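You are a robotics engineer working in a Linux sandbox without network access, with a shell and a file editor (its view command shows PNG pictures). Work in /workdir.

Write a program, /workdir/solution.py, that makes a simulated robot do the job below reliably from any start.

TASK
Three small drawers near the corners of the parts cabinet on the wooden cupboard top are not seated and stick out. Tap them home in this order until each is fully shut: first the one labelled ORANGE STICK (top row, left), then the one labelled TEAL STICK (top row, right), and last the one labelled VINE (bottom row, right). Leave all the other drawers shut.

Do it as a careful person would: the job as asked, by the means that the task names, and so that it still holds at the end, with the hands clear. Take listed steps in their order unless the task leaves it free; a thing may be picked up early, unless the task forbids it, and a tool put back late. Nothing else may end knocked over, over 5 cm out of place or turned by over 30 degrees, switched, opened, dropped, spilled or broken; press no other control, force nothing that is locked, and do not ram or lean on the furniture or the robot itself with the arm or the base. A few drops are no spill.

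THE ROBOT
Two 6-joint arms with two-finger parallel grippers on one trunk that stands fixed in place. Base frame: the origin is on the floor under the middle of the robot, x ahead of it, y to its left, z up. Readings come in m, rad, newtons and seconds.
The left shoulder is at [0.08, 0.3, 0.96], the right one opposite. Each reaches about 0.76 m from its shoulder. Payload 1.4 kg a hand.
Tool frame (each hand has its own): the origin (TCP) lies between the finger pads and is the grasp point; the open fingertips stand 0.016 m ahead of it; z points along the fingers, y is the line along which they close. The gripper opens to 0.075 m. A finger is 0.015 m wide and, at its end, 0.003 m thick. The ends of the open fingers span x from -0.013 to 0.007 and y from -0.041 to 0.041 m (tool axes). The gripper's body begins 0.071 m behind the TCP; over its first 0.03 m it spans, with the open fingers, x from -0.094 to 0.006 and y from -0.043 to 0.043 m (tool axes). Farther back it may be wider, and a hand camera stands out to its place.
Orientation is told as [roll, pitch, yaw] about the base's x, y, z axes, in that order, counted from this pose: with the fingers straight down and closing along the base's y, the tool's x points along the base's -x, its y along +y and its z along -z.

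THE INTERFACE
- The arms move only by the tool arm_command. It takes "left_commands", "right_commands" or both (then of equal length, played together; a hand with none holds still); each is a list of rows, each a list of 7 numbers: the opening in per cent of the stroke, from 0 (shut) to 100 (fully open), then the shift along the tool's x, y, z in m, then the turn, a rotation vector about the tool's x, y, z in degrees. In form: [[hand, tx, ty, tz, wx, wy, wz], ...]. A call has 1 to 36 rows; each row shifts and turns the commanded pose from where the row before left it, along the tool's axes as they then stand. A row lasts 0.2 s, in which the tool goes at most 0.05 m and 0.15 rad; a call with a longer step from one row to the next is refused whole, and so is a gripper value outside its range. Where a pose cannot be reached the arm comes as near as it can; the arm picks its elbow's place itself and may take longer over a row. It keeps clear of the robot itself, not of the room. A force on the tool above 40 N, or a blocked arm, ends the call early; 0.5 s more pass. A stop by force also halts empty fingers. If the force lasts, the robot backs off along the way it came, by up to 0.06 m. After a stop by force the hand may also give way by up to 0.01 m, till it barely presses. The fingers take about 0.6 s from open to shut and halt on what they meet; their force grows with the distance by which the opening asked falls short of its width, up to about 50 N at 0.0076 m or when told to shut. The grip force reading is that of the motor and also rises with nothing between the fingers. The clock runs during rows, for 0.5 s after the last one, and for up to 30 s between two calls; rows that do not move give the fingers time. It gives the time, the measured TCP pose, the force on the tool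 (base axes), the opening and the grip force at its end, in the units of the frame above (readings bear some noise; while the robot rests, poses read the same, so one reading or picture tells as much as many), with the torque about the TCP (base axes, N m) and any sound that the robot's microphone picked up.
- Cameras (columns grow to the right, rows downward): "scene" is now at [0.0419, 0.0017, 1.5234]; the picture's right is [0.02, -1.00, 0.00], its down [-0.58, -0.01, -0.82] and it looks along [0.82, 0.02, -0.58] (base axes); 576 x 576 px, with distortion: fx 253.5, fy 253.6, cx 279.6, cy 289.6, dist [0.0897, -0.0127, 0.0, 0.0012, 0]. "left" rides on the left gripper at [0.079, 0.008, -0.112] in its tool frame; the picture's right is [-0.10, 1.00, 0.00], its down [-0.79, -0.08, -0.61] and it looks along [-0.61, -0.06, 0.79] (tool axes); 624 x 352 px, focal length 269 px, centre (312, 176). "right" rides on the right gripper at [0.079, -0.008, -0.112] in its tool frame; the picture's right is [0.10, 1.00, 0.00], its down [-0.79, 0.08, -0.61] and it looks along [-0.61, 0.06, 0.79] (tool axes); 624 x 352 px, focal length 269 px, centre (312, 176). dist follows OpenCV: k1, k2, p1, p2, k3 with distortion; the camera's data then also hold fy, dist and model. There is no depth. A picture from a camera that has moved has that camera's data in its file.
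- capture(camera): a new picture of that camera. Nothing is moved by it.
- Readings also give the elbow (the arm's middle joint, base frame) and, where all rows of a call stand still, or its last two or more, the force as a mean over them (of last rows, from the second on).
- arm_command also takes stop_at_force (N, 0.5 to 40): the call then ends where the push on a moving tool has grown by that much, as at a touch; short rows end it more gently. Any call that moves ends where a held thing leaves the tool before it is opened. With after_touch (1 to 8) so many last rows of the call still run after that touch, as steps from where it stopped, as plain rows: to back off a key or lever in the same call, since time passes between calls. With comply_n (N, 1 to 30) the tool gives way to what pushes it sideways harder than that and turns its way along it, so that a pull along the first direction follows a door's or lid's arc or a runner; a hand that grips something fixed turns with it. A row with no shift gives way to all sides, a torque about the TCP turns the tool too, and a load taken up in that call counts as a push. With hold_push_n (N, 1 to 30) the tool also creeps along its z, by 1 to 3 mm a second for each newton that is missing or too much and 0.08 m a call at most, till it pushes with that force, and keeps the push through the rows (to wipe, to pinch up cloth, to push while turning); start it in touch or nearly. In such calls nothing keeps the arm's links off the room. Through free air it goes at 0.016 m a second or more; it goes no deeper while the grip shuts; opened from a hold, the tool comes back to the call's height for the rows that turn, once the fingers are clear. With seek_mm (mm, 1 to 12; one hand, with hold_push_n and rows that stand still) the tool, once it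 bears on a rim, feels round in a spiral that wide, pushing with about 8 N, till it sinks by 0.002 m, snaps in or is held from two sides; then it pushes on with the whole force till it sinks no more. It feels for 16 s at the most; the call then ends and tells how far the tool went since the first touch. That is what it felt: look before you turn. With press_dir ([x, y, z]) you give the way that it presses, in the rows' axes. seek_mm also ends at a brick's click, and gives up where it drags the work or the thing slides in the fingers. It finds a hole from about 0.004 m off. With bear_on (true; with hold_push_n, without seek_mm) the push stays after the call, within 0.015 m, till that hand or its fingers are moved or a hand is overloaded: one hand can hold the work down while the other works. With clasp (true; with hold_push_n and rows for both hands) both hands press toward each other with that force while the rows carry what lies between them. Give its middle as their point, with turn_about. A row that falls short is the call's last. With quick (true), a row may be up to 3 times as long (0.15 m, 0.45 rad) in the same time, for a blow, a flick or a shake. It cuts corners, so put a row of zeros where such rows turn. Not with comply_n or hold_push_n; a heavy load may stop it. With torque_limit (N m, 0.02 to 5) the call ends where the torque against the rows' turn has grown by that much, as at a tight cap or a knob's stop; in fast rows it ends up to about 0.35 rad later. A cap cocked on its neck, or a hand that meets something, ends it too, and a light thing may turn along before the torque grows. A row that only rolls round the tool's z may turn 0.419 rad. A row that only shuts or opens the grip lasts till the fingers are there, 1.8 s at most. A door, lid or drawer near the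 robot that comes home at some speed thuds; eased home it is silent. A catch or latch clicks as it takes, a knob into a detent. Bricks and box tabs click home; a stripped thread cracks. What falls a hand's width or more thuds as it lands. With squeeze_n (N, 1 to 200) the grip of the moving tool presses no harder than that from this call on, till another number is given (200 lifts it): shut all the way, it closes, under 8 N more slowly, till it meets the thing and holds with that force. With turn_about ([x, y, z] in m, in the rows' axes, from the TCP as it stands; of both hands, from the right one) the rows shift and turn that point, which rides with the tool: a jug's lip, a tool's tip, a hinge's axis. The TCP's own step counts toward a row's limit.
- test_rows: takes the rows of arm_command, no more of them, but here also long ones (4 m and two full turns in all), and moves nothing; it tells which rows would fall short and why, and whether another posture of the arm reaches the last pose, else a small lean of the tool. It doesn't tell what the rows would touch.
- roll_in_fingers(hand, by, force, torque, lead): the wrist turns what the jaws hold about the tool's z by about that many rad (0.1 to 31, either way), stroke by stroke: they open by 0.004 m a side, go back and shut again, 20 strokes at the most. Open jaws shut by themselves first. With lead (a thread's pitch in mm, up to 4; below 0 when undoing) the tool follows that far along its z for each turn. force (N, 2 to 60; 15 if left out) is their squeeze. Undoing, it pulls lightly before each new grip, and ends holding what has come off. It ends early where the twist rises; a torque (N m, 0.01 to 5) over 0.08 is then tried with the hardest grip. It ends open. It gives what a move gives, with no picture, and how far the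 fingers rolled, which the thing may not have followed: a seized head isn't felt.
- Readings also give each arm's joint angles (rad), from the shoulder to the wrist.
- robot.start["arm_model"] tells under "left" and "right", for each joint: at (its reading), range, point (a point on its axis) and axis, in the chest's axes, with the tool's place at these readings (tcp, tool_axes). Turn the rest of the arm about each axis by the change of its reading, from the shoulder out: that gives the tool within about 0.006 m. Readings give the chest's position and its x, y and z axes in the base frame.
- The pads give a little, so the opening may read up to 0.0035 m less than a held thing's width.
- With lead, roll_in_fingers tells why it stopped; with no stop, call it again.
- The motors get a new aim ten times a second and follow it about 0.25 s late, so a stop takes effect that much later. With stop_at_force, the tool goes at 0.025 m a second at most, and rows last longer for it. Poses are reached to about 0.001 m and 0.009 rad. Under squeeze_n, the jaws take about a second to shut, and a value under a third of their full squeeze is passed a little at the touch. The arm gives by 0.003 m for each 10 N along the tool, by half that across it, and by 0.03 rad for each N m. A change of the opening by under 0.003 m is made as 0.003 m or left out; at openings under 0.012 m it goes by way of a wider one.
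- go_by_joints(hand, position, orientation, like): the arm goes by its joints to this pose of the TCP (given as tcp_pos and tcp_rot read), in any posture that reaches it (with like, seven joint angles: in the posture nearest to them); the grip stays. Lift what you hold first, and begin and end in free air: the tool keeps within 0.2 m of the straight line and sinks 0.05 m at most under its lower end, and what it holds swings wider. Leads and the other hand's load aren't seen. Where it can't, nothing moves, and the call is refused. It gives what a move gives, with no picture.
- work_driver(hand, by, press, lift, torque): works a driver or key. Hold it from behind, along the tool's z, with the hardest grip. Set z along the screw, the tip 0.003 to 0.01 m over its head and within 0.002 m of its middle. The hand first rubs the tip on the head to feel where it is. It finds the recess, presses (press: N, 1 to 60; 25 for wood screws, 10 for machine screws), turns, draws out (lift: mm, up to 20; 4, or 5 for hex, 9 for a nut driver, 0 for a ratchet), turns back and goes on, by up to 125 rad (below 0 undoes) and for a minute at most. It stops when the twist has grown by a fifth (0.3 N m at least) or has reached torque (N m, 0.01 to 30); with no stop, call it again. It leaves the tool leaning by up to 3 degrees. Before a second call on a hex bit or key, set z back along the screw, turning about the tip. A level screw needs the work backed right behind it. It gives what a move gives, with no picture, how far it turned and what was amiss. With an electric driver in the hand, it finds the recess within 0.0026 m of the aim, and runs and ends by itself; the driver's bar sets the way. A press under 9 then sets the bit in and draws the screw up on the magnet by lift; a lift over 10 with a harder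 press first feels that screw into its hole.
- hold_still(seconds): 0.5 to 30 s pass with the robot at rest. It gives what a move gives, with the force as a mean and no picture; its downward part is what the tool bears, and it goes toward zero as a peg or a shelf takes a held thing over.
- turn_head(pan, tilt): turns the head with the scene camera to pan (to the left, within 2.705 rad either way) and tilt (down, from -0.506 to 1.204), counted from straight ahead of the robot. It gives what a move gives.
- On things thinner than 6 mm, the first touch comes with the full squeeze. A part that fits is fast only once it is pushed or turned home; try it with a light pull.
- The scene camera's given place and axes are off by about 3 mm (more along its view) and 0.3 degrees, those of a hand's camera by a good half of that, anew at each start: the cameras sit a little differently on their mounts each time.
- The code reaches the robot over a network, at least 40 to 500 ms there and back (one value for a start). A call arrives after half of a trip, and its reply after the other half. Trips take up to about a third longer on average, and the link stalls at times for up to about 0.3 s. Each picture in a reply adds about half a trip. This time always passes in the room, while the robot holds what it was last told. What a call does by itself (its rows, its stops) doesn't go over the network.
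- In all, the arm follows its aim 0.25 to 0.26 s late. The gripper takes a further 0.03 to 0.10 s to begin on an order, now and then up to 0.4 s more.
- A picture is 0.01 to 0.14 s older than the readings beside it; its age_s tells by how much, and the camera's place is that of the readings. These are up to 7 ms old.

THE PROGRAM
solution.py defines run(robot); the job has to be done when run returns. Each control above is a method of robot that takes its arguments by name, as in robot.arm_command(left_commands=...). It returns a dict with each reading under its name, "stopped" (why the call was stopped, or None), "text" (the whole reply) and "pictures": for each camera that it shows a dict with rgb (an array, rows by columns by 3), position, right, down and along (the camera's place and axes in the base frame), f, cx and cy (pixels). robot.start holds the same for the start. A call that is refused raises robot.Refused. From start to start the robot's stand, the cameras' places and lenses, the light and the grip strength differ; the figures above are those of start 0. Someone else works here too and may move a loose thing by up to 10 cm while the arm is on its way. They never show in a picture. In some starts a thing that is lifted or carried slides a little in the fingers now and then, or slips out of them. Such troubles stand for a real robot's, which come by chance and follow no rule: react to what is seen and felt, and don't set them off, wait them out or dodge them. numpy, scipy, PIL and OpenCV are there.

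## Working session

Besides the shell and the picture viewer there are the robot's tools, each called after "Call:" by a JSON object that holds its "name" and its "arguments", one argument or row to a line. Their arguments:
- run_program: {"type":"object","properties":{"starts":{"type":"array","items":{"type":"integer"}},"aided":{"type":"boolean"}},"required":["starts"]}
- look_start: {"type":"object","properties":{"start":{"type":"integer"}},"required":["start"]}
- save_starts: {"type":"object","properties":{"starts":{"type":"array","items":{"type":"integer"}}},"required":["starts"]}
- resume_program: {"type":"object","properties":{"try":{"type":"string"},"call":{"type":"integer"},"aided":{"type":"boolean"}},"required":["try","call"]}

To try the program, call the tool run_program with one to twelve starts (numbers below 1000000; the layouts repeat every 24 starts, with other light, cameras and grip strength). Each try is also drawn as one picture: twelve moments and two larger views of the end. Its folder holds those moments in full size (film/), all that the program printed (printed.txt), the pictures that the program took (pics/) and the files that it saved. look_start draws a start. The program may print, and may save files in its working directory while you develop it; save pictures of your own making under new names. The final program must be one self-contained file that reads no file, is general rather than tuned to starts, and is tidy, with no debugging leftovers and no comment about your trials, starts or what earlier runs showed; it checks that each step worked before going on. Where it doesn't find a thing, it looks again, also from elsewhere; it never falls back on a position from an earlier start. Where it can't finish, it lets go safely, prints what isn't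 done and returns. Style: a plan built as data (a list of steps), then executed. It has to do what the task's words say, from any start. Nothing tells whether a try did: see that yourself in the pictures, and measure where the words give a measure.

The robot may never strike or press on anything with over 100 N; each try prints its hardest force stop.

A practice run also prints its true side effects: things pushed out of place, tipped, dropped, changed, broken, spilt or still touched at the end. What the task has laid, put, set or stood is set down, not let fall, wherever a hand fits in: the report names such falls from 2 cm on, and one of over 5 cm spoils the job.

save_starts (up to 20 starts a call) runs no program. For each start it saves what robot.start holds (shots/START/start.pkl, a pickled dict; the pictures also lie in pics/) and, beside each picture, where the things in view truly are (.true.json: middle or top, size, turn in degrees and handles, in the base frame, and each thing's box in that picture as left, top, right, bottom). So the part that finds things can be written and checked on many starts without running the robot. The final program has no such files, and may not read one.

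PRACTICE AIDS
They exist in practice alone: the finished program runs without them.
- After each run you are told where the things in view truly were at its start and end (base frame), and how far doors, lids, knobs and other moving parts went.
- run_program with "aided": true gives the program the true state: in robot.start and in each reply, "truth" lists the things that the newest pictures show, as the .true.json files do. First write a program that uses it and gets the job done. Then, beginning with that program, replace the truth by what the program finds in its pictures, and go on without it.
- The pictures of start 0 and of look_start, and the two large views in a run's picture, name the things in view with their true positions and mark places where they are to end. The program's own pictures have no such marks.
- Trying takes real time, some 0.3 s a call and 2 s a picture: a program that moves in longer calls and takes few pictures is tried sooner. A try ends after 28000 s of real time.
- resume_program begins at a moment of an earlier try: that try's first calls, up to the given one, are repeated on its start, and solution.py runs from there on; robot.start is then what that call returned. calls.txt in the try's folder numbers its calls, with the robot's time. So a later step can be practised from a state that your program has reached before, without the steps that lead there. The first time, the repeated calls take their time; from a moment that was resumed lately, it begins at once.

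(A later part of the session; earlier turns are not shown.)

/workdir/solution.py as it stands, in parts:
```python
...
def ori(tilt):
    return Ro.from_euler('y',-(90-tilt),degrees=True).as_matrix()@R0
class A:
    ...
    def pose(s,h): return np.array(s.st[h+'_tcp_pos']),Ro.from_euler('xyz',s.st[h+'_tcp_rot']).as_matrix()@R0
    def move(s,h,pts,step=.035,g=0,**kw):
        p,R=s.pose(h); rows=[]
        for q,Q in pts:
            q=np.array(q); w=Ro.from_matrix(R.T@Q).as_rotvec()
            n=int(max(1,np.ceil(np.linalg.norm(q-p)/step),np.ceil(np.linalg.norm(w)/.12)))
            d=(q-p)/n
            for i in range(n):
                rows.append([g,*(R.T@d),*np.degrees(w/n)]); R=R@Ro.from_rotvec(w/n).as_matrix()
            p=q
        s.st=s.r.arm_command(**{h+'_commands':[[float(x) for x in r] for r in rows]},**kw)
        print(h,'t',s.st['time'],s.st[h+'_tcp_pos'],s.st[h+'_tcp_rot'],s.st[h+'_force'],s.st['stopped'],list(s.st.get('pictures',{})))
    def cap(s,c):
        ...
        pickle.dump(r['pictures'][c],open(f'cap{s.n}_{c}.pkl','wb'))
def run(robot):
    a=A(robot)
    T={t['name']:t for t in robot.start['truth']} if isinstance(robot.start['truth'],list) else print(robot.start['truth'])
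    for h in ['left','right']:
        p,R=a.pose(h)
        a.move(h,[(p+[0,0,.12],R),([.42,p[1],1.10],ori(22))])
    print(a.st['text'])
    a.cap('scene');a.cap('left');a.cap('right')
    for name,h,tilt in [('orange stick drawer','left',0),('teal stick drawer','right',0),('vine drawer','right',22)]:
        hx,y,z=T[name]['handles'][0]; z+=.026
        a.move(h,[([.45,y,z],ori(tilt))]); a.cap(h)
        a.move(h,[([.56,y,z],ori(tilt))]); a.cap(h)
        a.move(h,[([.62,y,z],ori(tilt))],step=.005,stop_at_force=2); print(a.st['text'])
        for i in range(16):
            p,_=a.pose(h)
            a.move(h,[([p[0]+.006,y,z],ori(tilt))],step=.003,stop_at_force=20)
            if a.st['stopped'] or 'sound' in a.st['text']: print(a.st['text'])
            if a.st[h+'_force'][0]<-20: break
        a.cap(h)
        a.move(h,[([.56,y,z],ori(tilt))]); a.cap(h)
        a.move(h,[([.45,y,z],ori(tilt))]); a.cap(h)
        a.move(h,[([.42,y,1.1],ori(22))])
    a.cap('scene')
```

View /workdir/pics/h.png

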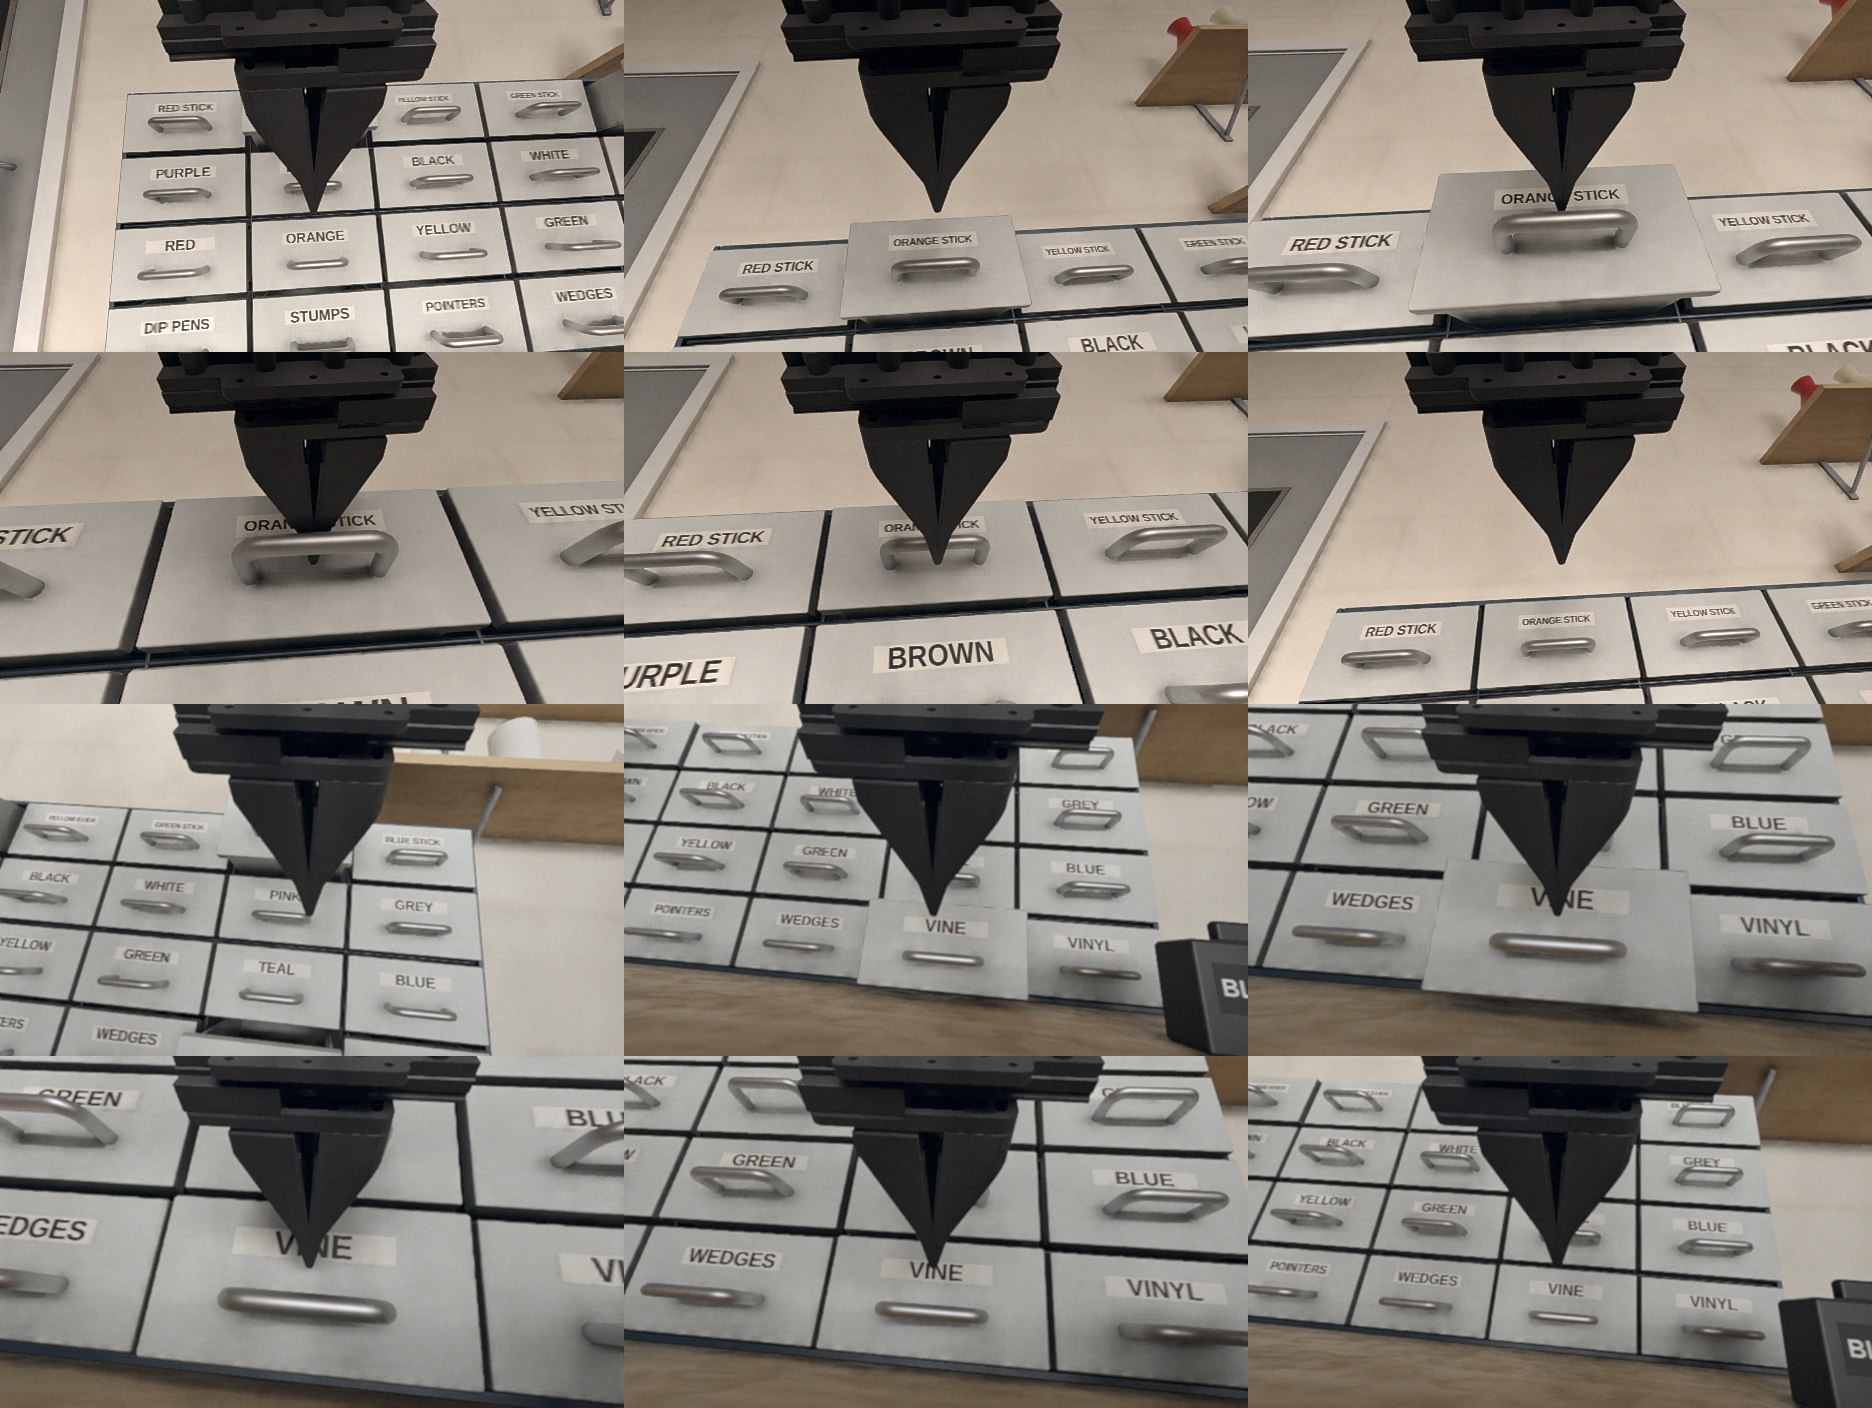

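```bash
cd /workdir; python - <<'E'
s=open('solution.py').read()
s=s[:s.index('def run(robot)')]
s=s.replace("g=0,**kw","g=0,still=0,**kw").replace("        s.st=s.r.arm","        rows+=[[g,0,0,0,0,0,0]]*still\n        s.st=s.r.arm")
s=s.replace("s.st[h+'_tcp_rot'],s.st[h+'_force'],s.st['stopped'],list(s.st.get('pictures',{})))","np.round(s.pose(h)[1][:,2],3),s.st[h+'_force'],(s.st['stopped'] or '')[:60],[l for l in s.st['text'].split('\\n') if not l.startswith(('left','right','chest','head','time','stopped in'))],[k for k in s.st if 'sound' in k])")
s+='''
def run(robot):
    a=A(robot)
    T={t['name']:t for t in robot.start['truth']}
    def now(h,name):
        r=robot.capture(camera=h); print('   true',[t['now'] for t in r['truth'] if t['name']==name])
    for h in ['left','right']:
        p,R=a.pose(h)
        a.move(h,[(p+[0,0,.12],R),([.42,p[1],1.10],ori(22))])
        for i in range(3): a.move(h,[],still=1)
    for name,h,tilt in [('orange stick drawer','left',0),('teal stick drawer','right',0),('vine drawer','right',22)]:
        print(name)
        hx,y,z=T[name]['handles'][0]; z+=.028
        a.move(h,[([.47,y,z],ori(tilt))],step=.025)
        for i in range(3): a.move(h,[],still=1)
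        a.move(h,[([.54,y,z],ori(tilt))],step=.01)
        for i in range(3): a.move(h,[],still=1)
        a.move(h,[([.57,y,z],ori(tilt))],step=.005,still=3)
        a.move(h,[([.645,y,z],ori(tilt))],step=.005,stop_at_force=20); now(h,name)
        a.move(h,[],still=3)
        for i in range(3):
            p,_=a.pose(h)
            a.move(h,[([p[0]+.025,y,z],ori(tilt))],step=.002,stop_at_force=8); now(h,name)
            a.move(h,[],still=3); now(h,name)
            if a.st[h+'_force'][0]<-22: break
        for i in range(3):
            p,_=a.pose(h)
            a.move(h,[([p[0]-.02,y,z],ori(tilt))],step=.004); now(h,name)
            a.move(h,[],still=2)
        a.move(h,[([.47,y,z],ori(tilt))],step=.012,still=3); now(h,name)
        a.move(h,[([.42,y,1.1],ori(22))],still=3)
'''
open('solution.py','w').write(s)
E
```

```text
(no output)
```

Call:
{"name": "run_program", "arguments": {
  "starts": [1],
  "aided": true
}}

```text
start 1: the program ran to its end; ended at 131 s after 116 calls; force stops 0; side effects: none; picture: runs/003_start1/film.png
truly, at the start (base frame, m): orange stick drawer middle [0.666, 0.241, 1.224], slid to 0.06 (shut 0.0, open 0.15); teal stick drawer middle [0.666, -0.301, 1.224], slid to 0.06 (shut 0.0, open 0.15); vine drawer middle [0.666, -0.301, 0.927], slid to 0.06 (shut 0.0, open 0.15); tape drawer middle [0.533, -0.33, 0.755], slid to 0.0 (shut 0.0, open 0.27); toner drawer middle [0.533, 0.27, 0.755], slid to 0.0 (shut 0.0, open 0.27); ink cartridge middle [0.52, -0.51, 0.923], turned -90.0 degrees; charcoal stick middle [0.715, -0.296, 0.901], turned -91.0 degrees; stumps drawer middle [0.726, 0.241, 0.927], slid to 0.0 (shut 0.0, open 0.15); dip pens drawer middle [0.726, 0.422, 0.927], slid to 0.0 (shut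 0.0, open 0.15); charcoal stick middle [0.747, -0.296, 0.901], turned -91.0 degrees; teal drawer middle [0.726, -0.301, 1.026], slid to 0.0 (shut 0.0, open 0.15); orange drawer middle [0.726, 0.241, 1.026], slid to 0.0 (shut 0.0, open 0.15)
truly, at the end (base frame, m): orange stick drawer middle [0.726, 0.241, 1.224], slid to -0.0 (shut 0.0, open 0.15); teal stick drawer middle [0.726, -0.301, 1.224], slid to -0.0 (shut 0.0, open 0.15); vine drawer middle [0.721, -0.301, 0.927], slid to 0.0053 (shut 0.0, open 0.15); ink cartridge middle [0.52, -0.51, 0.923], turned -90.0 degrees; pink drawer middle [0.726, -0.301, 1.125], slid to -0.0 (shut 0.0, open 0.15); brown drawer middle [0.726, 0.241, 1.125], slid to -0.0 (shut 0.0, open 0.15); teal drawer middle [0.726, -0.301, 1.026], slid to -0.0 (shut 0.0, open 0.15); orange drawer middle [0.726, 0.241, 1.026], slid to 0.0 (shut 0.0, open 0.15); stumps drawer middle [0.726, 0.241, 0.927], slid to 0.0 (shut 0.0, open 0.15); tape drawer middle [0.533, -0.33, 0.755], slid to 0.0 (shut 0.0, open 0.27); white drawer middle [0.726, -0.12, 1.125], slid to 0.0 (shut 0.0, open 0.15); purple drawer middle [0.726, 0.422, 1.125], slid to 0.0 (shut 0.0, open 0.15); grey drawer middle [0.726, -0.482, 1.125], slid to 0.0 (shut 0.0, open 0.15); black drawer middle [0.726, 0.06, 1.125], slid to 0.0 (shut 0.0, open 0.15); green drawer middle [0.726, -0.12, 1.026], slid to 0.0 (shut 0.0, open 0.15); blue drawer middle [0.726, -0.482, 1.026], slid to 0.0 (shut 0.0, open 0.15)
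truly, parts that move: orange stick drawer slides from 0 (shut) to 150 (open) mm: 60 at the start, -0 to 60 on the way, -0 at the end; teal stick drawer slides from 0 (shut) to 150 (open) mm: 60 at the start, -0 to 60 on the way, -0 at the end; vine drawer slides from 0 (shut) to 150 (open) mm: 60 at the start, 5.3 to 60 on the way, 5.3 at the end; tape drawer slides from 0 (shut) to 270 (open) mm: 0 at the start, 0 to 0 on the way, 0 at the end; toner drawer slides from 0 (shut) to 270 (open) mm: 0 at the start, 0 to 0 on the way, 0 at the end; stumps drawer slides from 0 (shut) to 150 (open) mm: 0 at the start, 0 to 0 on the way, 0 at the end; dip pens drawer slides from 0 (shut) to 150 (open) mm: 0 at the start, 0 to 0 on the way, 0 at the end; teal drawer slides from 0 (shut) to 150 (open) mm: 0 at the start, 0 to 0 on the way, -0 at the end
6 -0.001 -0.376] [-3.3, 0.3, 0.1]  [] []
right t 94.0 [0.467, -0.3032, 0.9506] [ 0.927 -0.    -0.374] [-0.5, -0.2, 0.6]  [] []
right t 94.8 [0.467, -0.3032, 0.9506] [ 0.927 -0.    -0.374] [0.0, -0.1, 0.8]  [] []
right t 95.6 [0.467, -0.3032, 0.9506] [ 0.927 -0.    -0.374] [-1.6, 0.3, 0.8]  [] []
right t 97.8 [0.5376, -0.3006, 0.9489] [ 0.927  0.003 -0.374] [-5.2, -1.0, -0.4]  [] []
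right t 98.6 [0.5376, -0.3006, 0.949] [ 0.927  0.003 -0.374] [-4.2, -1.3, -0.1]  [] []
right t 99.4 [0.5376, -0.3006, 0.949] [ 0.927  0.003 -0.374] [-3.8, -0.4, -0.2]  [] []
right t 100.2 [0.5376, -0.3006, 0.949] [ 0.927  0.003 -0.374] [-4.2, -0.4, -0.3]  [] []
right t 102.8 [0.5703, -0.3009, 0.9519] [ 0.927  0.001 -0.374] [-3.3, -0.8, -0.9]  [] []
right t 106.3 [0.6422, -0.301, 0.9522] [ 0.925  0.002 -0.379] [-9.2, -0.2, 0.6]  [] []
   true [0.0053]
right t 107.7 [0.6422, -0.301, 0.9522] [ 0.925  0.002 -0.379] [-9.3, -0.5, 1.3]  [] []
right t 108.8 [0.6411, -0.3012, 0.9525] [ 0.921  0.002 -0.389] [-0.9, -0.8, 0.5] stopped in row 3 (right hand): the force on the tool changed [] []
   true [0.0053]
right t 110.8 [0.6411, -0.3008, 0.9524] [ 0.921  0.002 -0.389] [-0.8, -0.8, 1.3]  [] []
   true [0.0053]
right t 112.1 [0.6411, -0.3009, 0.9524] [ 0.921  0.002 -0.389] [1.2, 1.1, 0.7] stopped in row 3 (right hand): the force on the tool changed [] []
   true [0.0053]
right t 113.4 [0.6411, -0.3007, 0.9523] [ 0.921  0.002 -0.389] [2.1, 0.1, 0.8]  [] []
   true [0.0053]
right t 114.9 [0.6413, -0.3015, 0.9523] [ 0.923  0.005 -0.386] [2.0, -0.3, 0.6] stopped in row 4 (right hand): the force on the tool changed [] []
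   true [0.0053]
right t 116.2 [0.6413, -0.3015, 0.9522] [ 0.923  0.005 -0.386] [1.7, -0.4, 0.6]  [] []
   true [0.0053]
right t 118.1 [0.6221, -0.3005, 0.9433] [ 0.921  0.004 -0.389] [5.0, -0.4, -0.5]  [] []
   true [0.0053]
right t 119.2 [0.6222, -0.3005, 0.9432] [ 0.921  0.004 -0.389] [4.2, -0.9, -0.7]  [] []
right t 121.0 [0.6023, -0.3006, 0.951] [ 0.929 -0.001 -0.37 ] [4.6, -0.6, -0.8]  [] []
   true [0.0053]
right t 122.1 [0.6023, -0.3006, 0.9509] [ 0.929 -0.001 -0.37 ] [3.7, -0.3, 0.3]  [] []
right t 123.9 [0.5831, -0.3016, 0.9534] [ 0.93  -0.003 -0.368] [6.2, 0.5, -1.0]  [] []
   true [0.0053]
right t 125.0 [0.5831, -0.3008, 0.9531] [ 0.93  -0.001 -0.368] [5.4, -1.5, -1.8]  [] []
right t 128.2 [0.4707, -0.3006, 0.9524] [ 0.93  -0.001 -0.368] [4.2, -0.1, 0.0]  [] []
   true [0.0053]
right t 130.5 [0.4174, -0.3005, 1.0963] [ 0.925 -0.001 -0.38 ] [-1.4, -0.4, -2.1]  [] []
```

```bash
cd /workdir; cat runs/*_start1/printed.txt
```

```text
left t 3.4 [0.4205, 0.2994, 1.0999] [ 0.925 -0.    -0.379] [3.1, -0.3, 2.7]  [] []
left t 4.2 [0.4205, 0.2993, 1.0999] [ 0.925 -0.    -0.379] [2.1, -0.3, 2.0]  [] []
left t 4.9 [0.4205, 0.2993, 1.0999] [ 0.925 -0.    -0.379] [1.1, -0.1, 2.3]  [] []
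left t 5.7 [0.4205, 0.2993, 1.0999] [ 0.925 -0.    -0.379] [3.0, 0.8, 0.7]  [] []
right t 9.1 [0.4203, -0.3029, 1.0993] [ 0.925 -0.005 -0.381] [-0.2, 0.0, 0.5]  [] []
right t 9.9 [0.4203, -0.3029, 1.0993] [ 0.925 -0.005 -0.381] [1.3, 0.0, 1.2]  [] []
right t 10.7 [0.4203, -0.3029, 1.0993] [ 0.925 -0.005 -0.381] [0.5, 0.4, 1.3]  [] []
right t 11.4 [0.4203, -0.3029, 1.0993] [ 0.925 -0.005 -0.381] [2.4, 0.2, 2.0]  [] []
orange stick drawer
left t 13.4 [0.4678, 0.2424, 1.2439] [ 1.     0.004 -0.008] [2.0, -0.9, 2.1]  [] []
left t 14.2 [0.4677, 0.2416, 1.245] [ 1.     0.002 -0.004] [-1.1, 1.6, -1.7]  [] []
left t 15.0 [0.4677, 0.2416, 1.245] [ 1.     0.004 -0.004] [-1.2, 1.8, -2.1]  [] []
left t 15.8 [0.4677, 0.2416, 1.245] [ 1.     0.004 -0.004] [-0.6, 1.0, -1.7]  [] []
left t 18.0 [0.5376, 0.2403, 1.2481] [ 1.    -0.002 -0.004] [-3.8, 0.5, -2.9]  [] []
left t 18.8 [0.5376, 0.2404, 1.2485] [ 1.    -0.002 -0.004] [-2.9, 0.8, -2.1]  [] []
left t 19.5 [0.5376, 0.2404, 1.2485] [ 1.    -0.002 -0.004] [-2.0, -0.6, -2.1]  [] []
left t 20.3 [0.5376, 0.2404, 1.2485] [ 1.     0.    -0.004] [-4.3, 1.2, -1.3]  [] []
left t 22.9 [0.5703, 0.2405, 1.2492] [ 1. -0. -0.] [-4.4, -0.2, -2.8]  [] []
left t 26.5 [0.6432, 0.2407, 1.2515] [1.    0.004 0.004] [-8.7, 0.9, -4.5]  [] []
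   true [0.0116]
left t 27.8 [0.6431, 0.2407, 1.2516] [1.    0.003 0.004] [-7.1, 0.0, -3.4]  [] []
left t 30.1 [0.6544, 0.2406, 1.2518] [ 1.    -0.     0.002] [4.1, -0.4, 3.8] stopped in row 9 (left hand): the force on the tool changed  ['heard: thud'] []
   true [-0.0]
left t 31.4 [0.6544, 0.2405, 1.2516] [ 1.    -0.     0.009] [3.6, -0.9, 3.6]  [] []
   true [-0.0]
left t 32.6 [0.6544, 0.2403, 1.2516] [ 1.    -0.     0.009] [0.4, 0.2, 1.0] stopped in row 2 (left hand): the force on the tool changed  [] []
   true [-0.0]
left t 33.9 [0.6544, 0.2405, 1.2516] [ 1.    -0.001  0.011] [3.5, 0.3, 4.2]  [] []
   true [-0.0]
left t 35.3 [0.6543, 0.2401, 1.2516] [ 1.    -0.     0.009] [0.7, -0.6, 0.8] stopped in row 3 (left hand): the force on the tool changed  [] []
   true [-0.0]
left t 36.6 [0.6544, 0.2404, 1.2516] [ 1.    -0.     0.011] [3.1, -0.9, 2.3]  [] []
   true [-0.0]
left t 38.5 [0.6376, 0.2414, 1.2416] [ 1.     0.    -0.014] [5.8, -0.6, 2.6]  [] []
   true [-0.0]
left t 39.6 [0.6377, 0.2415, 1.2413] [ 1.    -0.001 -0.013] [4.3, -0.6, 2.4]  [] []
left t 41.4 [0.6175, 0.242, 1.2486] [ 1.    -0.005 -0.002] [4.6, 0.1, 3.7]  [] []
   true [-0.0]
left t 42.5 [0.6175, 0.242, 1.2486] [ 1.    -0.004 -0.002] [4.5, -0.1, 2.8]  [] []
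left t 44.3 [0.598, 0.2413, 1.2467] [ 1.     0.002 -0.002] [4.1, -0.7, 3.3]  [] []
   true [-0.0]
left t 45.4 [0.598, 0.2413, 1.2467] [ 1.     0.002 -0.002] [3.2, -1.0, 2.2]  [] []
left t 48.8 [0.4692, 0.2399, 1.2554] [1.    0.001 0.024] [2.7, -0.5, 2.5]  [] []
   true [-0.0]
left t 51.1 [0.4193, 0.2427, 1.0994] [ 0.927  0.004 -0.376] [0.8, -0.8, 0.4]  [] []
teal stick drawer
right t 53.1 [0.4682, -0.3017, 1.2432] [ 1.    -0.004 -0.017] [-3.8, -1.2, -4.0]  [] []
right t 53.9 [0.4682, -0.3017, 1.2432] [ 1.    -0.002 -0.015] [-2.3, -1.5, -2.9]  [] []
right t 54.7 [0.4682, -0.3017, 1.2432] [ 1.    -0.002 -0.015] [-2.8, -0.2, -2.1]  [] []
right t 55.5 [0.4682, -0.3017, 1.2432] [ 1.    -0.002 -0.015] [-3.0, -2.0, -3.2]  [] []
right t 57.9 [0.5402, -0.3003, 1.2518] [1.    0.001 0.007] [-2.6, -0.5, 0.6]  [] []
right t 58.6 [0.5402, -0.3005, 1.2523] [1.    0.001 0.009] [-2.5, 0.0, -1.1]  [] []
right t 59.4 [0.5402, -0.3005, 1.2523] [1.    0.001 0.009] [-2.3, -0.6, -1.1]  [] []
right t 60.2 [0.5402, -0.3005, 1.2523] [1.    0.001 0.009] [-2.3, -0.9, -1.9]  [] []
right t 62.8 [0.5696, -0.3012, 1.2465] [ 1.    -0.002  0.   ] [-3.9, 0.0, -2.4]  [] []
right t 66.6 [0.6396, -0.3011, 1.25] [ 1.     0.001 -0.016] [-10.5, -0.6, -5.4]  [] []
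   true [0.0087]
right t 67.9 [0.6395, -0.3011, 1.2501] [ 1.     0.001 -0.016] [-8.3, -0.9, -4.1]  [] []
right t 69.9 [0.6475, -0.3019, 1.25] [ 1.     0.002 -0.024] [2.1, -0.9, 2.5] stopped in row 7 (right hand): the force on the tool changed ['heard: thud'] []
   true [-0.0]
right t 71.2 [0.6476, -0.3019, 1.25] [ 1.     0.002 -0.024] [2.5, 0.4, 1.2]  [] []
   true [-0.0]
right t 72.5 [0.6476, -0.3014, 1.25] [ 1.     0.002 -0.021] [3.5, 1.1, 5.0] stopped in row 3 (right hand): the force on the tool changed [] []
   true [-0.0]
right t 73.8 [0.6476, -0.3016, 1.25] [ 1.     0.002 -0.021] [2.4, -0.3, 3.3]  [] []
   true [-0.0]
right t 75.2 [0.6478, -0.3025, 1.2496] [ 1.    -0.    -0.018] [-4.8, 0.3, -2.0] stopped in row 3 (right hand): the force on the tool changed [] []
   true [-0.0]
right t 76.5 [0.6476, -0.3013, 1.2498] [ 1.     0.002 -0.012] [2.6, -0.4, 4.1]  [] []
   true [-0.0]
right t 78.5 [0.6313, -0.3009, 1.2415] [ 1.     0.002 -0.021] [6.3, 0.2, 4.1]  [] []
   true [-0.0]
right t 79.6 [0.6316, -0.3011, 1.2416] [ 1.     0.002 -0.011] [5.2, -0.5, 3.0]  [] []
right t 81.3 [0.6113, -0.3005, 1.2499] [ 1.     0.007 -0.   ] [7.1, -0.4, 4.5]  [] []
   true [-0.0]
right t 82.5 [0.6114, -0.301, 1.2497] [ 0.997  0.073 -0.   ] [4.0, 0.6, 2.5]  [] []
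right t 84.3 [0.5919, -0.3002, 1.2475] [ 0.998 -0.07  -0.002] [4.2, -0.7, 2.4]  [] []
   true [-0.0]
right t 85.4 [0.5919, -0.3002, 1.2475] [ 0.997 -0.072 -0.004] [4.5, 0.5, 3.0]  [] []
right t 88.8 [0.4676, -0.2989, 1.2538] [ 1.    -0.01   0.028] [2.0, 0.7, 2.2]  [] []
   true [-0.0]
right t 91.1 [0.4192, -0.3013, 1.1006] [ 0.925  0.006 -0.38 ] [3.3, 0.5, 1.7]  [] []
vine drawer
right t 93.3 [0.467, -0.3039, 0.9505] [ 0.926 -0.001 -0.376] [-3.3, 0.3, 0.1]  [] []
right t 94.0 [0.467, -0.3032, 0.9506] [ 0.927 -0.    -0.374] [-0.5, -0.2, 0.6]  [] []
right t 94.8 [0.467, -0.3032, 0.9506] [ 0.927 -0.    -0.374] [0.0, -0.1, 0.8]  [] []
right t 95.6 [0.467, -0.3032, 0.9506] [ 0.927 -0.    -0.374] [-1.6, 0.3, 0.8]  [] []
right t 97.8 [0.5376, -0.3006, 0.9489] [ 0.927  0.003 -0.374] [-5.2, -1.0, -0.4]  [] []
right t 98.6 [0.5376, -0.3006, 0.949] [ 0.927  0.003 -0.374] [-4.2, -1.3, -0.1]  [] []
right t 99.4 [0.5376, -0.3006, 0.949] [ 0.927  0.003 -0.374] [-3.8, -0.4, -0.2]  [] []
right t 100.2 [0.5376, -0.3006, 0.949] [ 0.927  0.003 -0.374] [-4.2, -0.4, -0.3]  [] []
right t 102.8 [0.5703, -0.3009, 0.9519] [ 0.927  0.001 -0.374] [-3.3, -0.8, -0.9]  [] []
right t 106.3 [0.6422, -0.301, 0.9522] [ 0.925  0.002 -0.379] [-9.2, -0.2, 0.6]  [] []
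   true [0.0053]
right t 107.7 [0.6422, -0.301, 0.9522] [ 0.925  0.002 -0.379] [-9.3, -0.5, 1.3]  [] []
right t 108.8 [0.6411, -0.3012, 0.9525] [ 0.921  0.002 -0.389] [-0.9, -0.8, 0.5] stopped in row 3 (right hand): the force on the tool changed [] []
   true [0.0053]
right t 110.8 [0.6411, -0.3008, 0.9524] [ 0.921  0.002 -0.389] [-0.8, -0.8, 1.3]  [] []
   true [0.0053]
right t 112.1 [0.6411, -0.3009, 0.9524] [ 0.921  0.002 -0.389] [1.2, 1.1, 0.7] stopped in row 3 (right hand): the force on the tool changed [] []
   true [0.0053]
right t 113.4 [0.6411, -0.3007, 0.9523] [ 0.921  0.002 -0.389] [2.1, 0.1, 0.8]  [] []
   true [0.0053]
right t 114.9 [0.6413, -0.3015, 0.9523] [ 0.923  0.005 -0.386] [2.0, -0.3, 0.6] stopped in row 4 (right hand): the force on the tool changed [] []
   true [0.0053]
right t 116.2 [0.6413, -0.3015, 0.9522] [ 0.923  0.005 -0.386] [1.7, -0.4, 0.6]  [] []
   true [0.0053]
right t 118.1 [0.6221, -0.3005, 0.9433] [ 0.921  0.004 -0.389] [5.0, -0.4, -0.5]  [] []
   true [0.0053]
right t 119.2 [0.6222, -0.3005, 0.9432] [ 0.921  0.004 -0.389] [4.2, -0.9, -0.7]  [] []
right t 121.0 [0.6023, -0.3006, 0.951] [ 0.929 -0.001 -0.37 ] [4.6, -0.6, -0.8]  [] []
   true [0.0053]
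right t 122.1 [0.6023, -0.3006, 0.9509] [ 0.929 -0.001 -0.37 ] [3.7, -0.3, 0.3]  [] []
right t 123.9 [0.5831, -0.3016, 0.9534] [ 0.93  -0.003 -0.368] [6.2, 0.5, -1.0]  [] []
   true [0.0053]
right t 125.0 [0.5831, -0.3008, 0.9531] [ 0.93  -0.001 -0.368] [5.4, -1.5, -1.8]  [] []
right t 128.2 [0.4707, -0.3006, 0.9524] [ 0.93  -0.001 -0.368] [4.2, -0.1, 0.0]  [] []
   true [0.0053]
right t 130.5 [0.4174, -0.3005, 1.0963] [ 0.925 -0.001 -0.38 ] [-1.4, -0.4, -2.1]  [] []
```

```bash
cd /workdir; cat > solution.py <<'E'
import numpy as np, pickle
from scipy.spatial.transform import Rotation as Ro
R0=np.diag([-1.,1,-1])
def ori(tilt,roll=0,yaw=0):
    return Ro.from_euler('z',yaw,degrees=True).as_matrix()@Ro.from_euler('y',-(90-tilt),degrees=True).as_matrix()@R0@Ro.from_euler('z',roll,degrees=True).as_matrix()
class A:
    def __init__(s,robot):
        s.r=robot; s.st=robot.start; s.n=0; s.cmd={h:s.pose(h) for h in ('left','right')}
    def pose(s,h): return np.array(s.st[h+'_tcp_pos']),Ro.from_euler('xyz',s.st[h+'_tcp_rot']).as_matrix()@R0
    def move(s,h,pts,step=.03,g=0,still=0,**kw):
        p,R=s.cmd[h]; rows=[]; p0=p
        for q,Q in pts:
            q=np.array(q); w=Ro.from_matrix(R.T@Q).as_rotvec()
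            n=int(max(1,np.ceil(np.linalg.norm(q-p)/step),np.ceil(np.linalg.norm(w)/.12)))
            d=(q-p)/n
            for i in range(n):
                rows.append([g,*(R.T@d),*np.degrees(w/n)]); R=R@Ro.from_rotvec(w/n).as_matrix()
            p=q
        rows+=[[g,0,0,0,0,0,0]]*still
        s.st=s.r.arm_command(**{h+'_commands':[[float(x) for x in r] for r in rows]},**kw)
        m,M=s.pose(h)
        if s.st['stopped']:
            u=(p-p0)/np.linalg.norm(p-p0); p=p0+u*((m-p0)@u)
        s.cmd[h]=(p,R)
        print(h,'t',s.st['time'],m,'err',np.round((m-p)*1000,1),np.round(Ro.from_matrix(M@R.T).as_rotvec(),3),s.st[h+'_force'],s.st[h+'_wrist_torque'],(s.st['stopped'] or '')[:30],[l for l in s.st['text'].split('\n') if not l.startswith(('left','right','chest','head','time','stopped in'))])
    def cap(s,c,name=None):
        r=s.r.capture(camera=c); s.n+=1
        pickle.dump((r['pictures'][c],r['truth']),open(f'cap{s.n:02d}_{c}.pkl','wb'))
        print('   cap',s.n,c,[t['now'] for t in r['truth'] if t['name']==name])
def run(robot):
    a=A(robot)
    T={t['name']:t for t in robot.start['truth']}
    for h in ['left','right']:
        p,R=a.pose(h)
        a.move(h,[(p+[0,0,.12],R),([.42,p[1],1.10],ori(22))])
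    a.move('right',[([.42,-.15,1.2],ori(0,0,30)),([.42,-.05,1.25],ori(0,90,30))],still=2); a.cap('scene')
    a.move('right',[([.42,-.05,1.25],ori(0,-90,30))],still=2); a.cap('scene')
    a.move('right',[([.42,-.3,1.1],ori(22))])
    name,h='vine drawer','right'
    hx,y,z=T[name]['handles'][0]; z+=.028
    a.move(h,[([.47,y,z+.04],ori(22))],still=2); a.cap(h,name)
    for roll in (90,-90):
        a.move(h,[([.47,y,z+.04],ori(20,roll))],still=2); a.cap(h,name); a.cap('scene')
    R=ori(20,-90)
    a.move(h,[([.55,y,z],R)],step=.012,still=2); a.cap(h,name)
    a.move(h,[([.635,y,z],R)],step=.005,stop_at_force=20,still=3); a.cap(h,name); a.cap('scene')
    a.move(h,[([.675,y,z],R)],step=.002,stop_at_force=15); a.cap(h,name)
    a.move(h,[([.675,y,z],R)],step=.002,stop_at_force=20); a.cap(h,name)
    a.move(h,[([.63,y,z],R)],step=.004); a.cap(h,name)
    a.move(h,[([.60,y,z],R)],step=.005); a.cap(h,name)
    a.move(h,[([.50,y,z+.04],R)],step=.02); a.cap(h,name)
    a.move(h,[([.47,y,z+.04],ori(22))],still=2); a.cap(h,name)
    R=ori(22)
    a.move(h,[([.55,y,z],R)],step=.012,still=2)
    a.move(h,[([.635,y,z],R)],step=.005,stop_at_force=20,still=3)
    for x in (.64,.644,.648,.652,.656): a.move(h,[([x,y,z],R)],step=.002,still=3)
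    a.cap('scene')
    a.move(h,[([.60,y,z],R)],step=.005)
    a.move(h,[([.47,y,z+.04],ori(22))],still=2)
E
```

```text
(no output)
```

Call:
{"name": "run_program", "arguments": {
  "starts": [1],
  "aided": true
}}

```text
start 1: the program ran to its end; ended at 79 s after 42 calls; force stops 0; side effects: none; picture: runs/004_start1/film.png
truly, at the start (base frame, m): orange stick drawer middle [0.666, 0.241, 1.224], slid to 0.06 (shut 0.0, open 0.15); teal stick drawer middle [0.666, -0.301, 1.224], slid to 0.06 (shut 0.0, open 0.15); vine drawer middle [0.666, -0.301, 0.927], slid to 0.06 (shut 0.0, open 0.15); tape drawer middle [0.533, -0.33, 0.755], slid to 0.0 (shut 0.0, open 0.27); toner drawer middle [0.533, 0.27, 0.755], slid to 0.0 (shut 0.0, open 0.27); ink cartridge middle [0.52, -0.51, 0.923], turned -90.0 degrees; charcoal stick middle [0.715, -0.296, 0.901], turned -91.0 degrees; stumps drawer middle [0.726, 0.241, 0.927], slid to 0.0 (shut 0.0, open 0.15); dip pens drawer middle [0.726, 0.422, 0.927], slid to 0.0 (shut 0.0, open 0.15); charcoal stick middle [0.747, -0.296, 0.901], turned -91.0 degrees; teal drawer middle [0.726, -0.301, 1.026], slid to 0.0 (shut 0.0, open 0.15); orange drawer middle [0.726, 0.241, 1.026], slid to 0.0 (shut 0.0, open 0.15)
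truly, at the end (base frame, m): orange stick drawer middle [0.666, 0.241, 1.224], slid to 0.06 (shut 0.0, open 0.15); teal stick drawer middle [0.666, -0.301, 1.224], slid to 0.06 (shut 0.0, open 0.15); vine drawer middle [0.726, -0.301, 0.927], slid to -0.0 (shut 0.0, open 0.15); ink cartridge middle [0.52, -0.51, 0.923], turned -90.0 degrees; tape drawer middle [0.533, -0.33, 0.755], slid to 0.0 (shut 0.0, open 0.27); teal drawer middle [0.726, -0.301, 1.026], slid to -0.0 (shut 0.0, open 0.15); pink drawer middle [0.726, -0.301, 1.125], slid to -0.0 (shut 0.0, open 0.15); green drawer middle [0.726, -0.12, 1.026], slid to 0.0 (shut 0.0, open 0.15); blue drawer middle [0.726, -0.482, 1.026], slid to 0.0 (shut 0.0, open 0.15); wedges drawer middle [0.726, -0.12, 0.927], slid to 0.0 (shut 0.0, open 0.15); brown drawer middle [0.726, 0.241, 1.125], slid to -0.0 (shut 0.0, open 0.15); vinyl drawer middle [0.726, -0.482, 0.927], slid to 0.0 (shut 0.0, open 0.15); orange drawer middle [0.726, 0.241, 1.026], slid to 0.0 (shut 0.0, open 0.15); purple drawer middle [0.726, 0.422, 1.125], slid to 0.0 (shut 0.0, open 0.15); white drawer middle [0.726, -0.12, 1.125], slid to 0.0 (shut 0.0, open 0.15); grey drawer middle [0.726, -0.482, 1.125], slid to 0.0 (shut 0.0, open 0.15)
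truly, parts that move: orange stick drawer slides from 0 (shut) to 150 (open) mm: 60 at the start, 60 to 60 on the way, 60 at the end; teal stick drawer slides from 0 (shut) to 150 (open) mm: 60 at the start, 60 to 60 on the way, 60 at the end; vine drawer slides from 0 (shut) to 150 (open) mm: 60 at the start, -0 to 60 on the way, -0 at the end; tape drawer slides from 0 (shut) to 270 (open) mm: 0 at the start, 0 to 0 on the way, 0 at the end; toner drawer slides from 0 (shut) to 270 (open) mm: 0 at the start, 0 to 0 on the way, 0 at the end; stumps drawer slides from 0 (shut) to 150 (open) mm: 0 at the start, 0 to 0 on the way, 0 at the end; dip pens drawer slides from 0 (shut) to 150 (open) mm: 0 at the start, 0 to 0 on the way, 0 at the end; teal drawer slides from 0 (shut) to 150 (open) mm: 0 at the start, 0 to 0 on the way, -0 at the end
-0.002] [-3.2, -1.5, 1.4] [0.07, 0.01, 0.03]  []
   cap 6 right [0.06]
   cap 7 scene []
right t 37.9 [ 0.5466 -0.3012  0.9491] err [-3.4 -0.2 -1.9] [ 0.     0.012 -0.006] [-4.4, 0.0, 1.4] [0.04, 0.04, -0.1]  []
   cap 8 right [0.06]
right t 42.6 [ 0.6316 -0.301   0.954 ] err [-3.4  0.   3. ] [ 0.002 -0.005 -0.013] [-5.7, 0.4, 2.1] [0.07, -0.01, -0.05]  []
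   cap 9 right [0.0167]
   cap 10 scene []
right t 46.1 [ 0.6482 -0.3009  0.9546] err [0.  0.1 3.6] [-0.002  0.006 -0.018] [0.3, 1.1, 1.7] [-0.01, 0.11, -0.04] stopped in row 13 (right hand) ['heard: thud']
   cap 11 right [-0.0]
right t 48.0 [ 0.6482 -0.3009  0.9546] err [0.  0.1 3.6] [-0.005  0.005 -0.016] [-0.7, 0.2, 2.0] [-0.04, 0.09, -0.07] stopped in row 6 (right hand): []
   cap 12 right [-0.0]
right t 49.8 [ 0.6313 -0.3016  0.9438] err [ 1.3 -0.6 -7.2] [-0.006  0.018 -0.013] [5.9, 0.9, -1.2] [0.0, 0.12, -0.04]  []
   cap 13 right [-0.0]
right t 51.9 [ 0.6021 -0.3026  0.9441] err [ 2.1 -1.6 -6.9] [-0.005  0.018 -0.011] [6.1, 0.4, -3.5] [0.0, 0.04, 0.02]  []
   cap 14 right [-0.0]
right t 53.8 [ 0.505  -0.2997  0.9921] err [5.  1.3 1.1] [-0.003 -0.009  0.003] [4.0, 0.2, -0.5] [0.03, -0.07, 0.04]  []
   cap 15 right [-0.0]
right t 57.7 [ 0.472  -0.3013  0.9889] err [ 2.  -0.3 -2.1] [-0.009  0.004 -0.002] [3.0, 0.8, -0.8] [-0.05, 0.05, -0.08]  []
   cap 16 right [-0.0]
right t 60.4 [ 0.5471 -0.3012  0.9488] err [-2.9 -0.2 -2.2] [-0.008  0.009 -0.002] [-4.3, 0.8, -0.2] [-0.06, 0.07, 0.01]  []
right t 65.0 [ 0.6344 -0.3013  0.9555] err [-0.6 -0.3  4.5] [-0.007 -0.012 -0.002] [-4.6, -0.1, -0.6] [-0.04, -0.06, -0.01]  []
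right t 66.8 [ 0.6385 -0.3016  0.9559] err [-1.5 -0.6  4.9] [-0.008 -0.012 -0.004] [-5.3, -1.1, 0.5] [-0.04, -0.1, -0.03]  []
right t 68.6 [ 0.6427 -0.301   0.9547] err [-1.3  0.   3.7] [-0.007 -0.011 -0.002] [-5.5, -0.5, -0.6] [-0.02, -0.18, 0.04]  []
right t 70.4 [ 0.6417 -0.3013  0.9538] err [-6.3 -0.3  2.8] [-0.007  0.009 -0.002] [-14.4, -0.1, 2.2] [0.05, -0.85, 0.15]  []
right t 72.1 [ 0.641  -0.3007  0.9536] err [-11.    0.3   2.6] [-0.004  0.025  0.005] [-19.1, -0.6, 2.7] [0.08, -1.07, 0.2]  []
right t 73.9 [ 0.6399 -0.3006  0.9529] err [-16.1   0.4   1.9] [-0.003  0.045  0.007] [-24.2, -0.8, 3.3] [0.14, -1.56, 0.25]  []
   cap 17 scene []
right t 77.0 [ 0.6011 -0.3006  0.9461] err [ 1.1  0.4 -4.9] [-0.004  0.014  0.005] [5.4, 0.2, -0.7] [-0.02, 0.11, 0.05]  []
right t 79.0 [ 0.4739 -0.3003  0.995 ] err [3.9 0.7 4. ] [-0.004 -0.012  0.005] [3.1, 0.1, 1.1] [-0.04, -0.06, 0.02]  []
```

```bash
cd /workdir; d=$(ls -d runs/*_start1 | tail -1); cat $d/printed.txt; python - <<E
import pickle,glob,cv2,numpy as np
ims=[cv2.resize(pickle.load(open(f,'rb'))[0]['rgb'][150:450,200:576,::-1],None,fx=1.6,fy=1.6,interpolation=cv2.INTER_CUBIC) for f in sorted(glob.glob('$d/cap*scene.pkl'))]
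cv2.imwrite('pics/h.png',np.vstack([np.hstack(ims[:3]),np.hstack(ims[3:6])]))
E
```

```text
left t 3.7 [0.4195 0.2998 1.0993] err [-0.5 -0.2 -0.7] [0.003 0.007 0.001] [1.7, -0.8, 0.8] [0.04, 0.02, 0.02]  []
right t 7.3 [ 0.4202 -0.3016  1.0994] err [ 0.2  1.  -0.6] [-0.003  0.006  0.003] [2.0, -0.7, 0.8] [-0.03, 0.03, 0.03]  []
right t 12.5 [ 0.4186 -0.0513  1.2446] err [-1.4 -1.3 -5.4] [-0.01   0.009  0.003] [-1.6, -1.0, -0.6] [-0.01, 0.04, 0.03]  []
   cap 1 scene []
right t 19.0 [ 0.4203 -0.0495  1.2506] err [0.3 0.5 0.6] [-0.002  0.004  0.001] [1.3, 0.5, 2.5] [-0.04, 0.05, 0.02]  []
   cap 2 scene []
right t 22.7 [ 0.419  -0.3004  1.0989] err [-1.  -0.4 -1.1] [-0.01  -0.002 -0.   ] [0.8, 1.0, 0.4] [-0.1, 0.0, 0.0]  []
right t 24.5 [ 0.47   -0.3011  0.9958] err [ 0.  -0.1  4.8] [-0.01  -0.007 -0.001] [-0.1, -0.1, 2.0] [-0.04, 0.02, -0.03]  []
   cap 3 right [0.06]
right t 28.4 [ 0.4704 -0.3008  0.9932] err [0.4 0.2 2.2] [-0.006 -0.    -0.   ] [0.0, 0.5, 2.5] [0.0, 0.07, -0.03]  []
   cap 4 right [0.06]
   cap 5 scene []
right t 35.1 [ 0.4703 -0.3012  0.9929] err [ 0.3 -0.2  1.9] [ 0.005 -0.002 -0.002] [-3.2, -1.5, 1.4] [0.07, 0.01, 0.03]  []
   cap 6 right [0.06]
   cap 7 scene []
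right t 37.9 [ 0.5466 -0.3012  0.9491] err [-3.4 -0.2 -1.9] [ 0.     0.012 -0.006] [-4.4, 0.0, 1.4] [0.04, 0.04, -0.1]  []
   cap 8 right [0.06]
right t 42.6 [ 0.6316 -0.301   0.954 ] err [-3.4  0.   3. ] [ 0.002 -0.005 -0.013] [-5.7, 0.4, 2.1] [0.07, -0.01, -0.05]  []
   cap 9 right [0.0167]
   cap 10 scene []
right t 46.1 [ 0.6482 -0.3009  0.9546] err [0.  0.1 3.6] [-0.002  0.006 -0.018] [0.3, 1.1, 1.7] [-0.01, 0.11, -0.04] stopped in row 13 (right hand) ['heard: thud']
   cap 11 right [-0.0]
right t 48.0 [ 0.6482 -0.3009  0.9546] err [0.  0.1 3.6] [-0.005  0.005 -0.016] [-0.7, 0.2, 2.0] [-0.04, 0.09, -0.07] stopped in row 6 (right hand): []
   cap 12 right [-0.0]
right t 49.8 [ 0.6313 -0.3016  0.9438] err [ 1.3 -0.6 -7.2] [-0.006  0.018 -0.013] [5.9, 0.9, -1.2] [0.0, 0.12, -0.04]  []
   cap 13 right [-0.0]
right t 51.9 [ 0.6021 -0.3026  0.9441] err [ 2.1 -1.6 -6.9] [-0.005  0.018 -0.011] [6.1, 0.4, -3.5] [0.0, 0.04, 0.02]  []
   cap 14 right [-0.0]
right t 53.8 [ 0.505  -0.2997  0.9921] err [5.  1.3 1.1] [-0.003 -0.009  0.003] [4.0, 0.2, -0.5] [0.03, -0.07, 0.04]  []
   cap 15 right [-0.0]
right t 57.7 [ 0.472  -0.3013  0.9889] err [ 2.  -0.3 -2.1] [-0.009  0.004 -0.002] [3.0, 0.8, -0.8] [-0.05, 0.05, -0.08]  []
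   cap 16 right [-0.0]
right t 60.4 [ 0.5471 -0.3012  0.9488] err [-2.9 -0.2 -2.2] [-0.008  0.009 -0.002] [-4.3, 0.8, -0.2] [-0.06, 0.07, 0.01]  []
right t 65.0 [ 0.6344 -0.3013  0.9555] err [-0.6 -0.3  4.5] [-0.007 -0.012 -0.002] [-4.6, -0.1, -0.6] [-0.04, -0.06, -0.01]  []
right t 66.8 [ 0.6385 -0.3016  0.9559] err [-1.5 -0.6  4.9] [-0.008 -0.012 -0.004] [-5.3, -1.1, 0.5] [-0.04, -0.1, -0.03]  []
right t 68.6 [ 0.6427 -0.301   0.9547] err [-1.3  0.   3.7] [-0.007 -0.011 -0.002] [-5.5, -0.5, -0.6] [-0.02, -0.18, 0.04]  []
right t 70.4 [ 0.6417 -0.3013  0.9538] err [-6.3 -0.3  2.8] [-0.007  0.009 -0.002] [-14.4, -0.1, 2.2] [0.05, -0.85, 0.15]  []
right t 72.1 [ 0.641  -0.3007  0.9536] err [-11.    0.3   2.6] [-0.004  0.025  0.005] [-19.1, -0.6, 2.7] [0.08, -1.07, 0.2]  []
right t 73.9 [ 0.6399 -0.3006  0.9529] err [-16.1   0.4   1.9] [-0.003  0.045  0.007] [-24.2, -0.8, 3.3] [0.14, -1.56, 0.25]  []
   cap 17 scene []
right t 77.0 [ 0.6011 -0.3006  0.9461] err [ 1.1  0.4 -4.9] [-0.004  0.014  0.005] [5.4, 0.2, -0.7] [-0.02, 0.11, 0.05]  []
right t 79.0 [ 0.4739 -0.3003  0.995 ] err [3.9 0.7 4. ] [-0.004 -0.012  0.005] [3.1, 0.1, 1.1] [-0.04, -0.06, 0.02]  []
```

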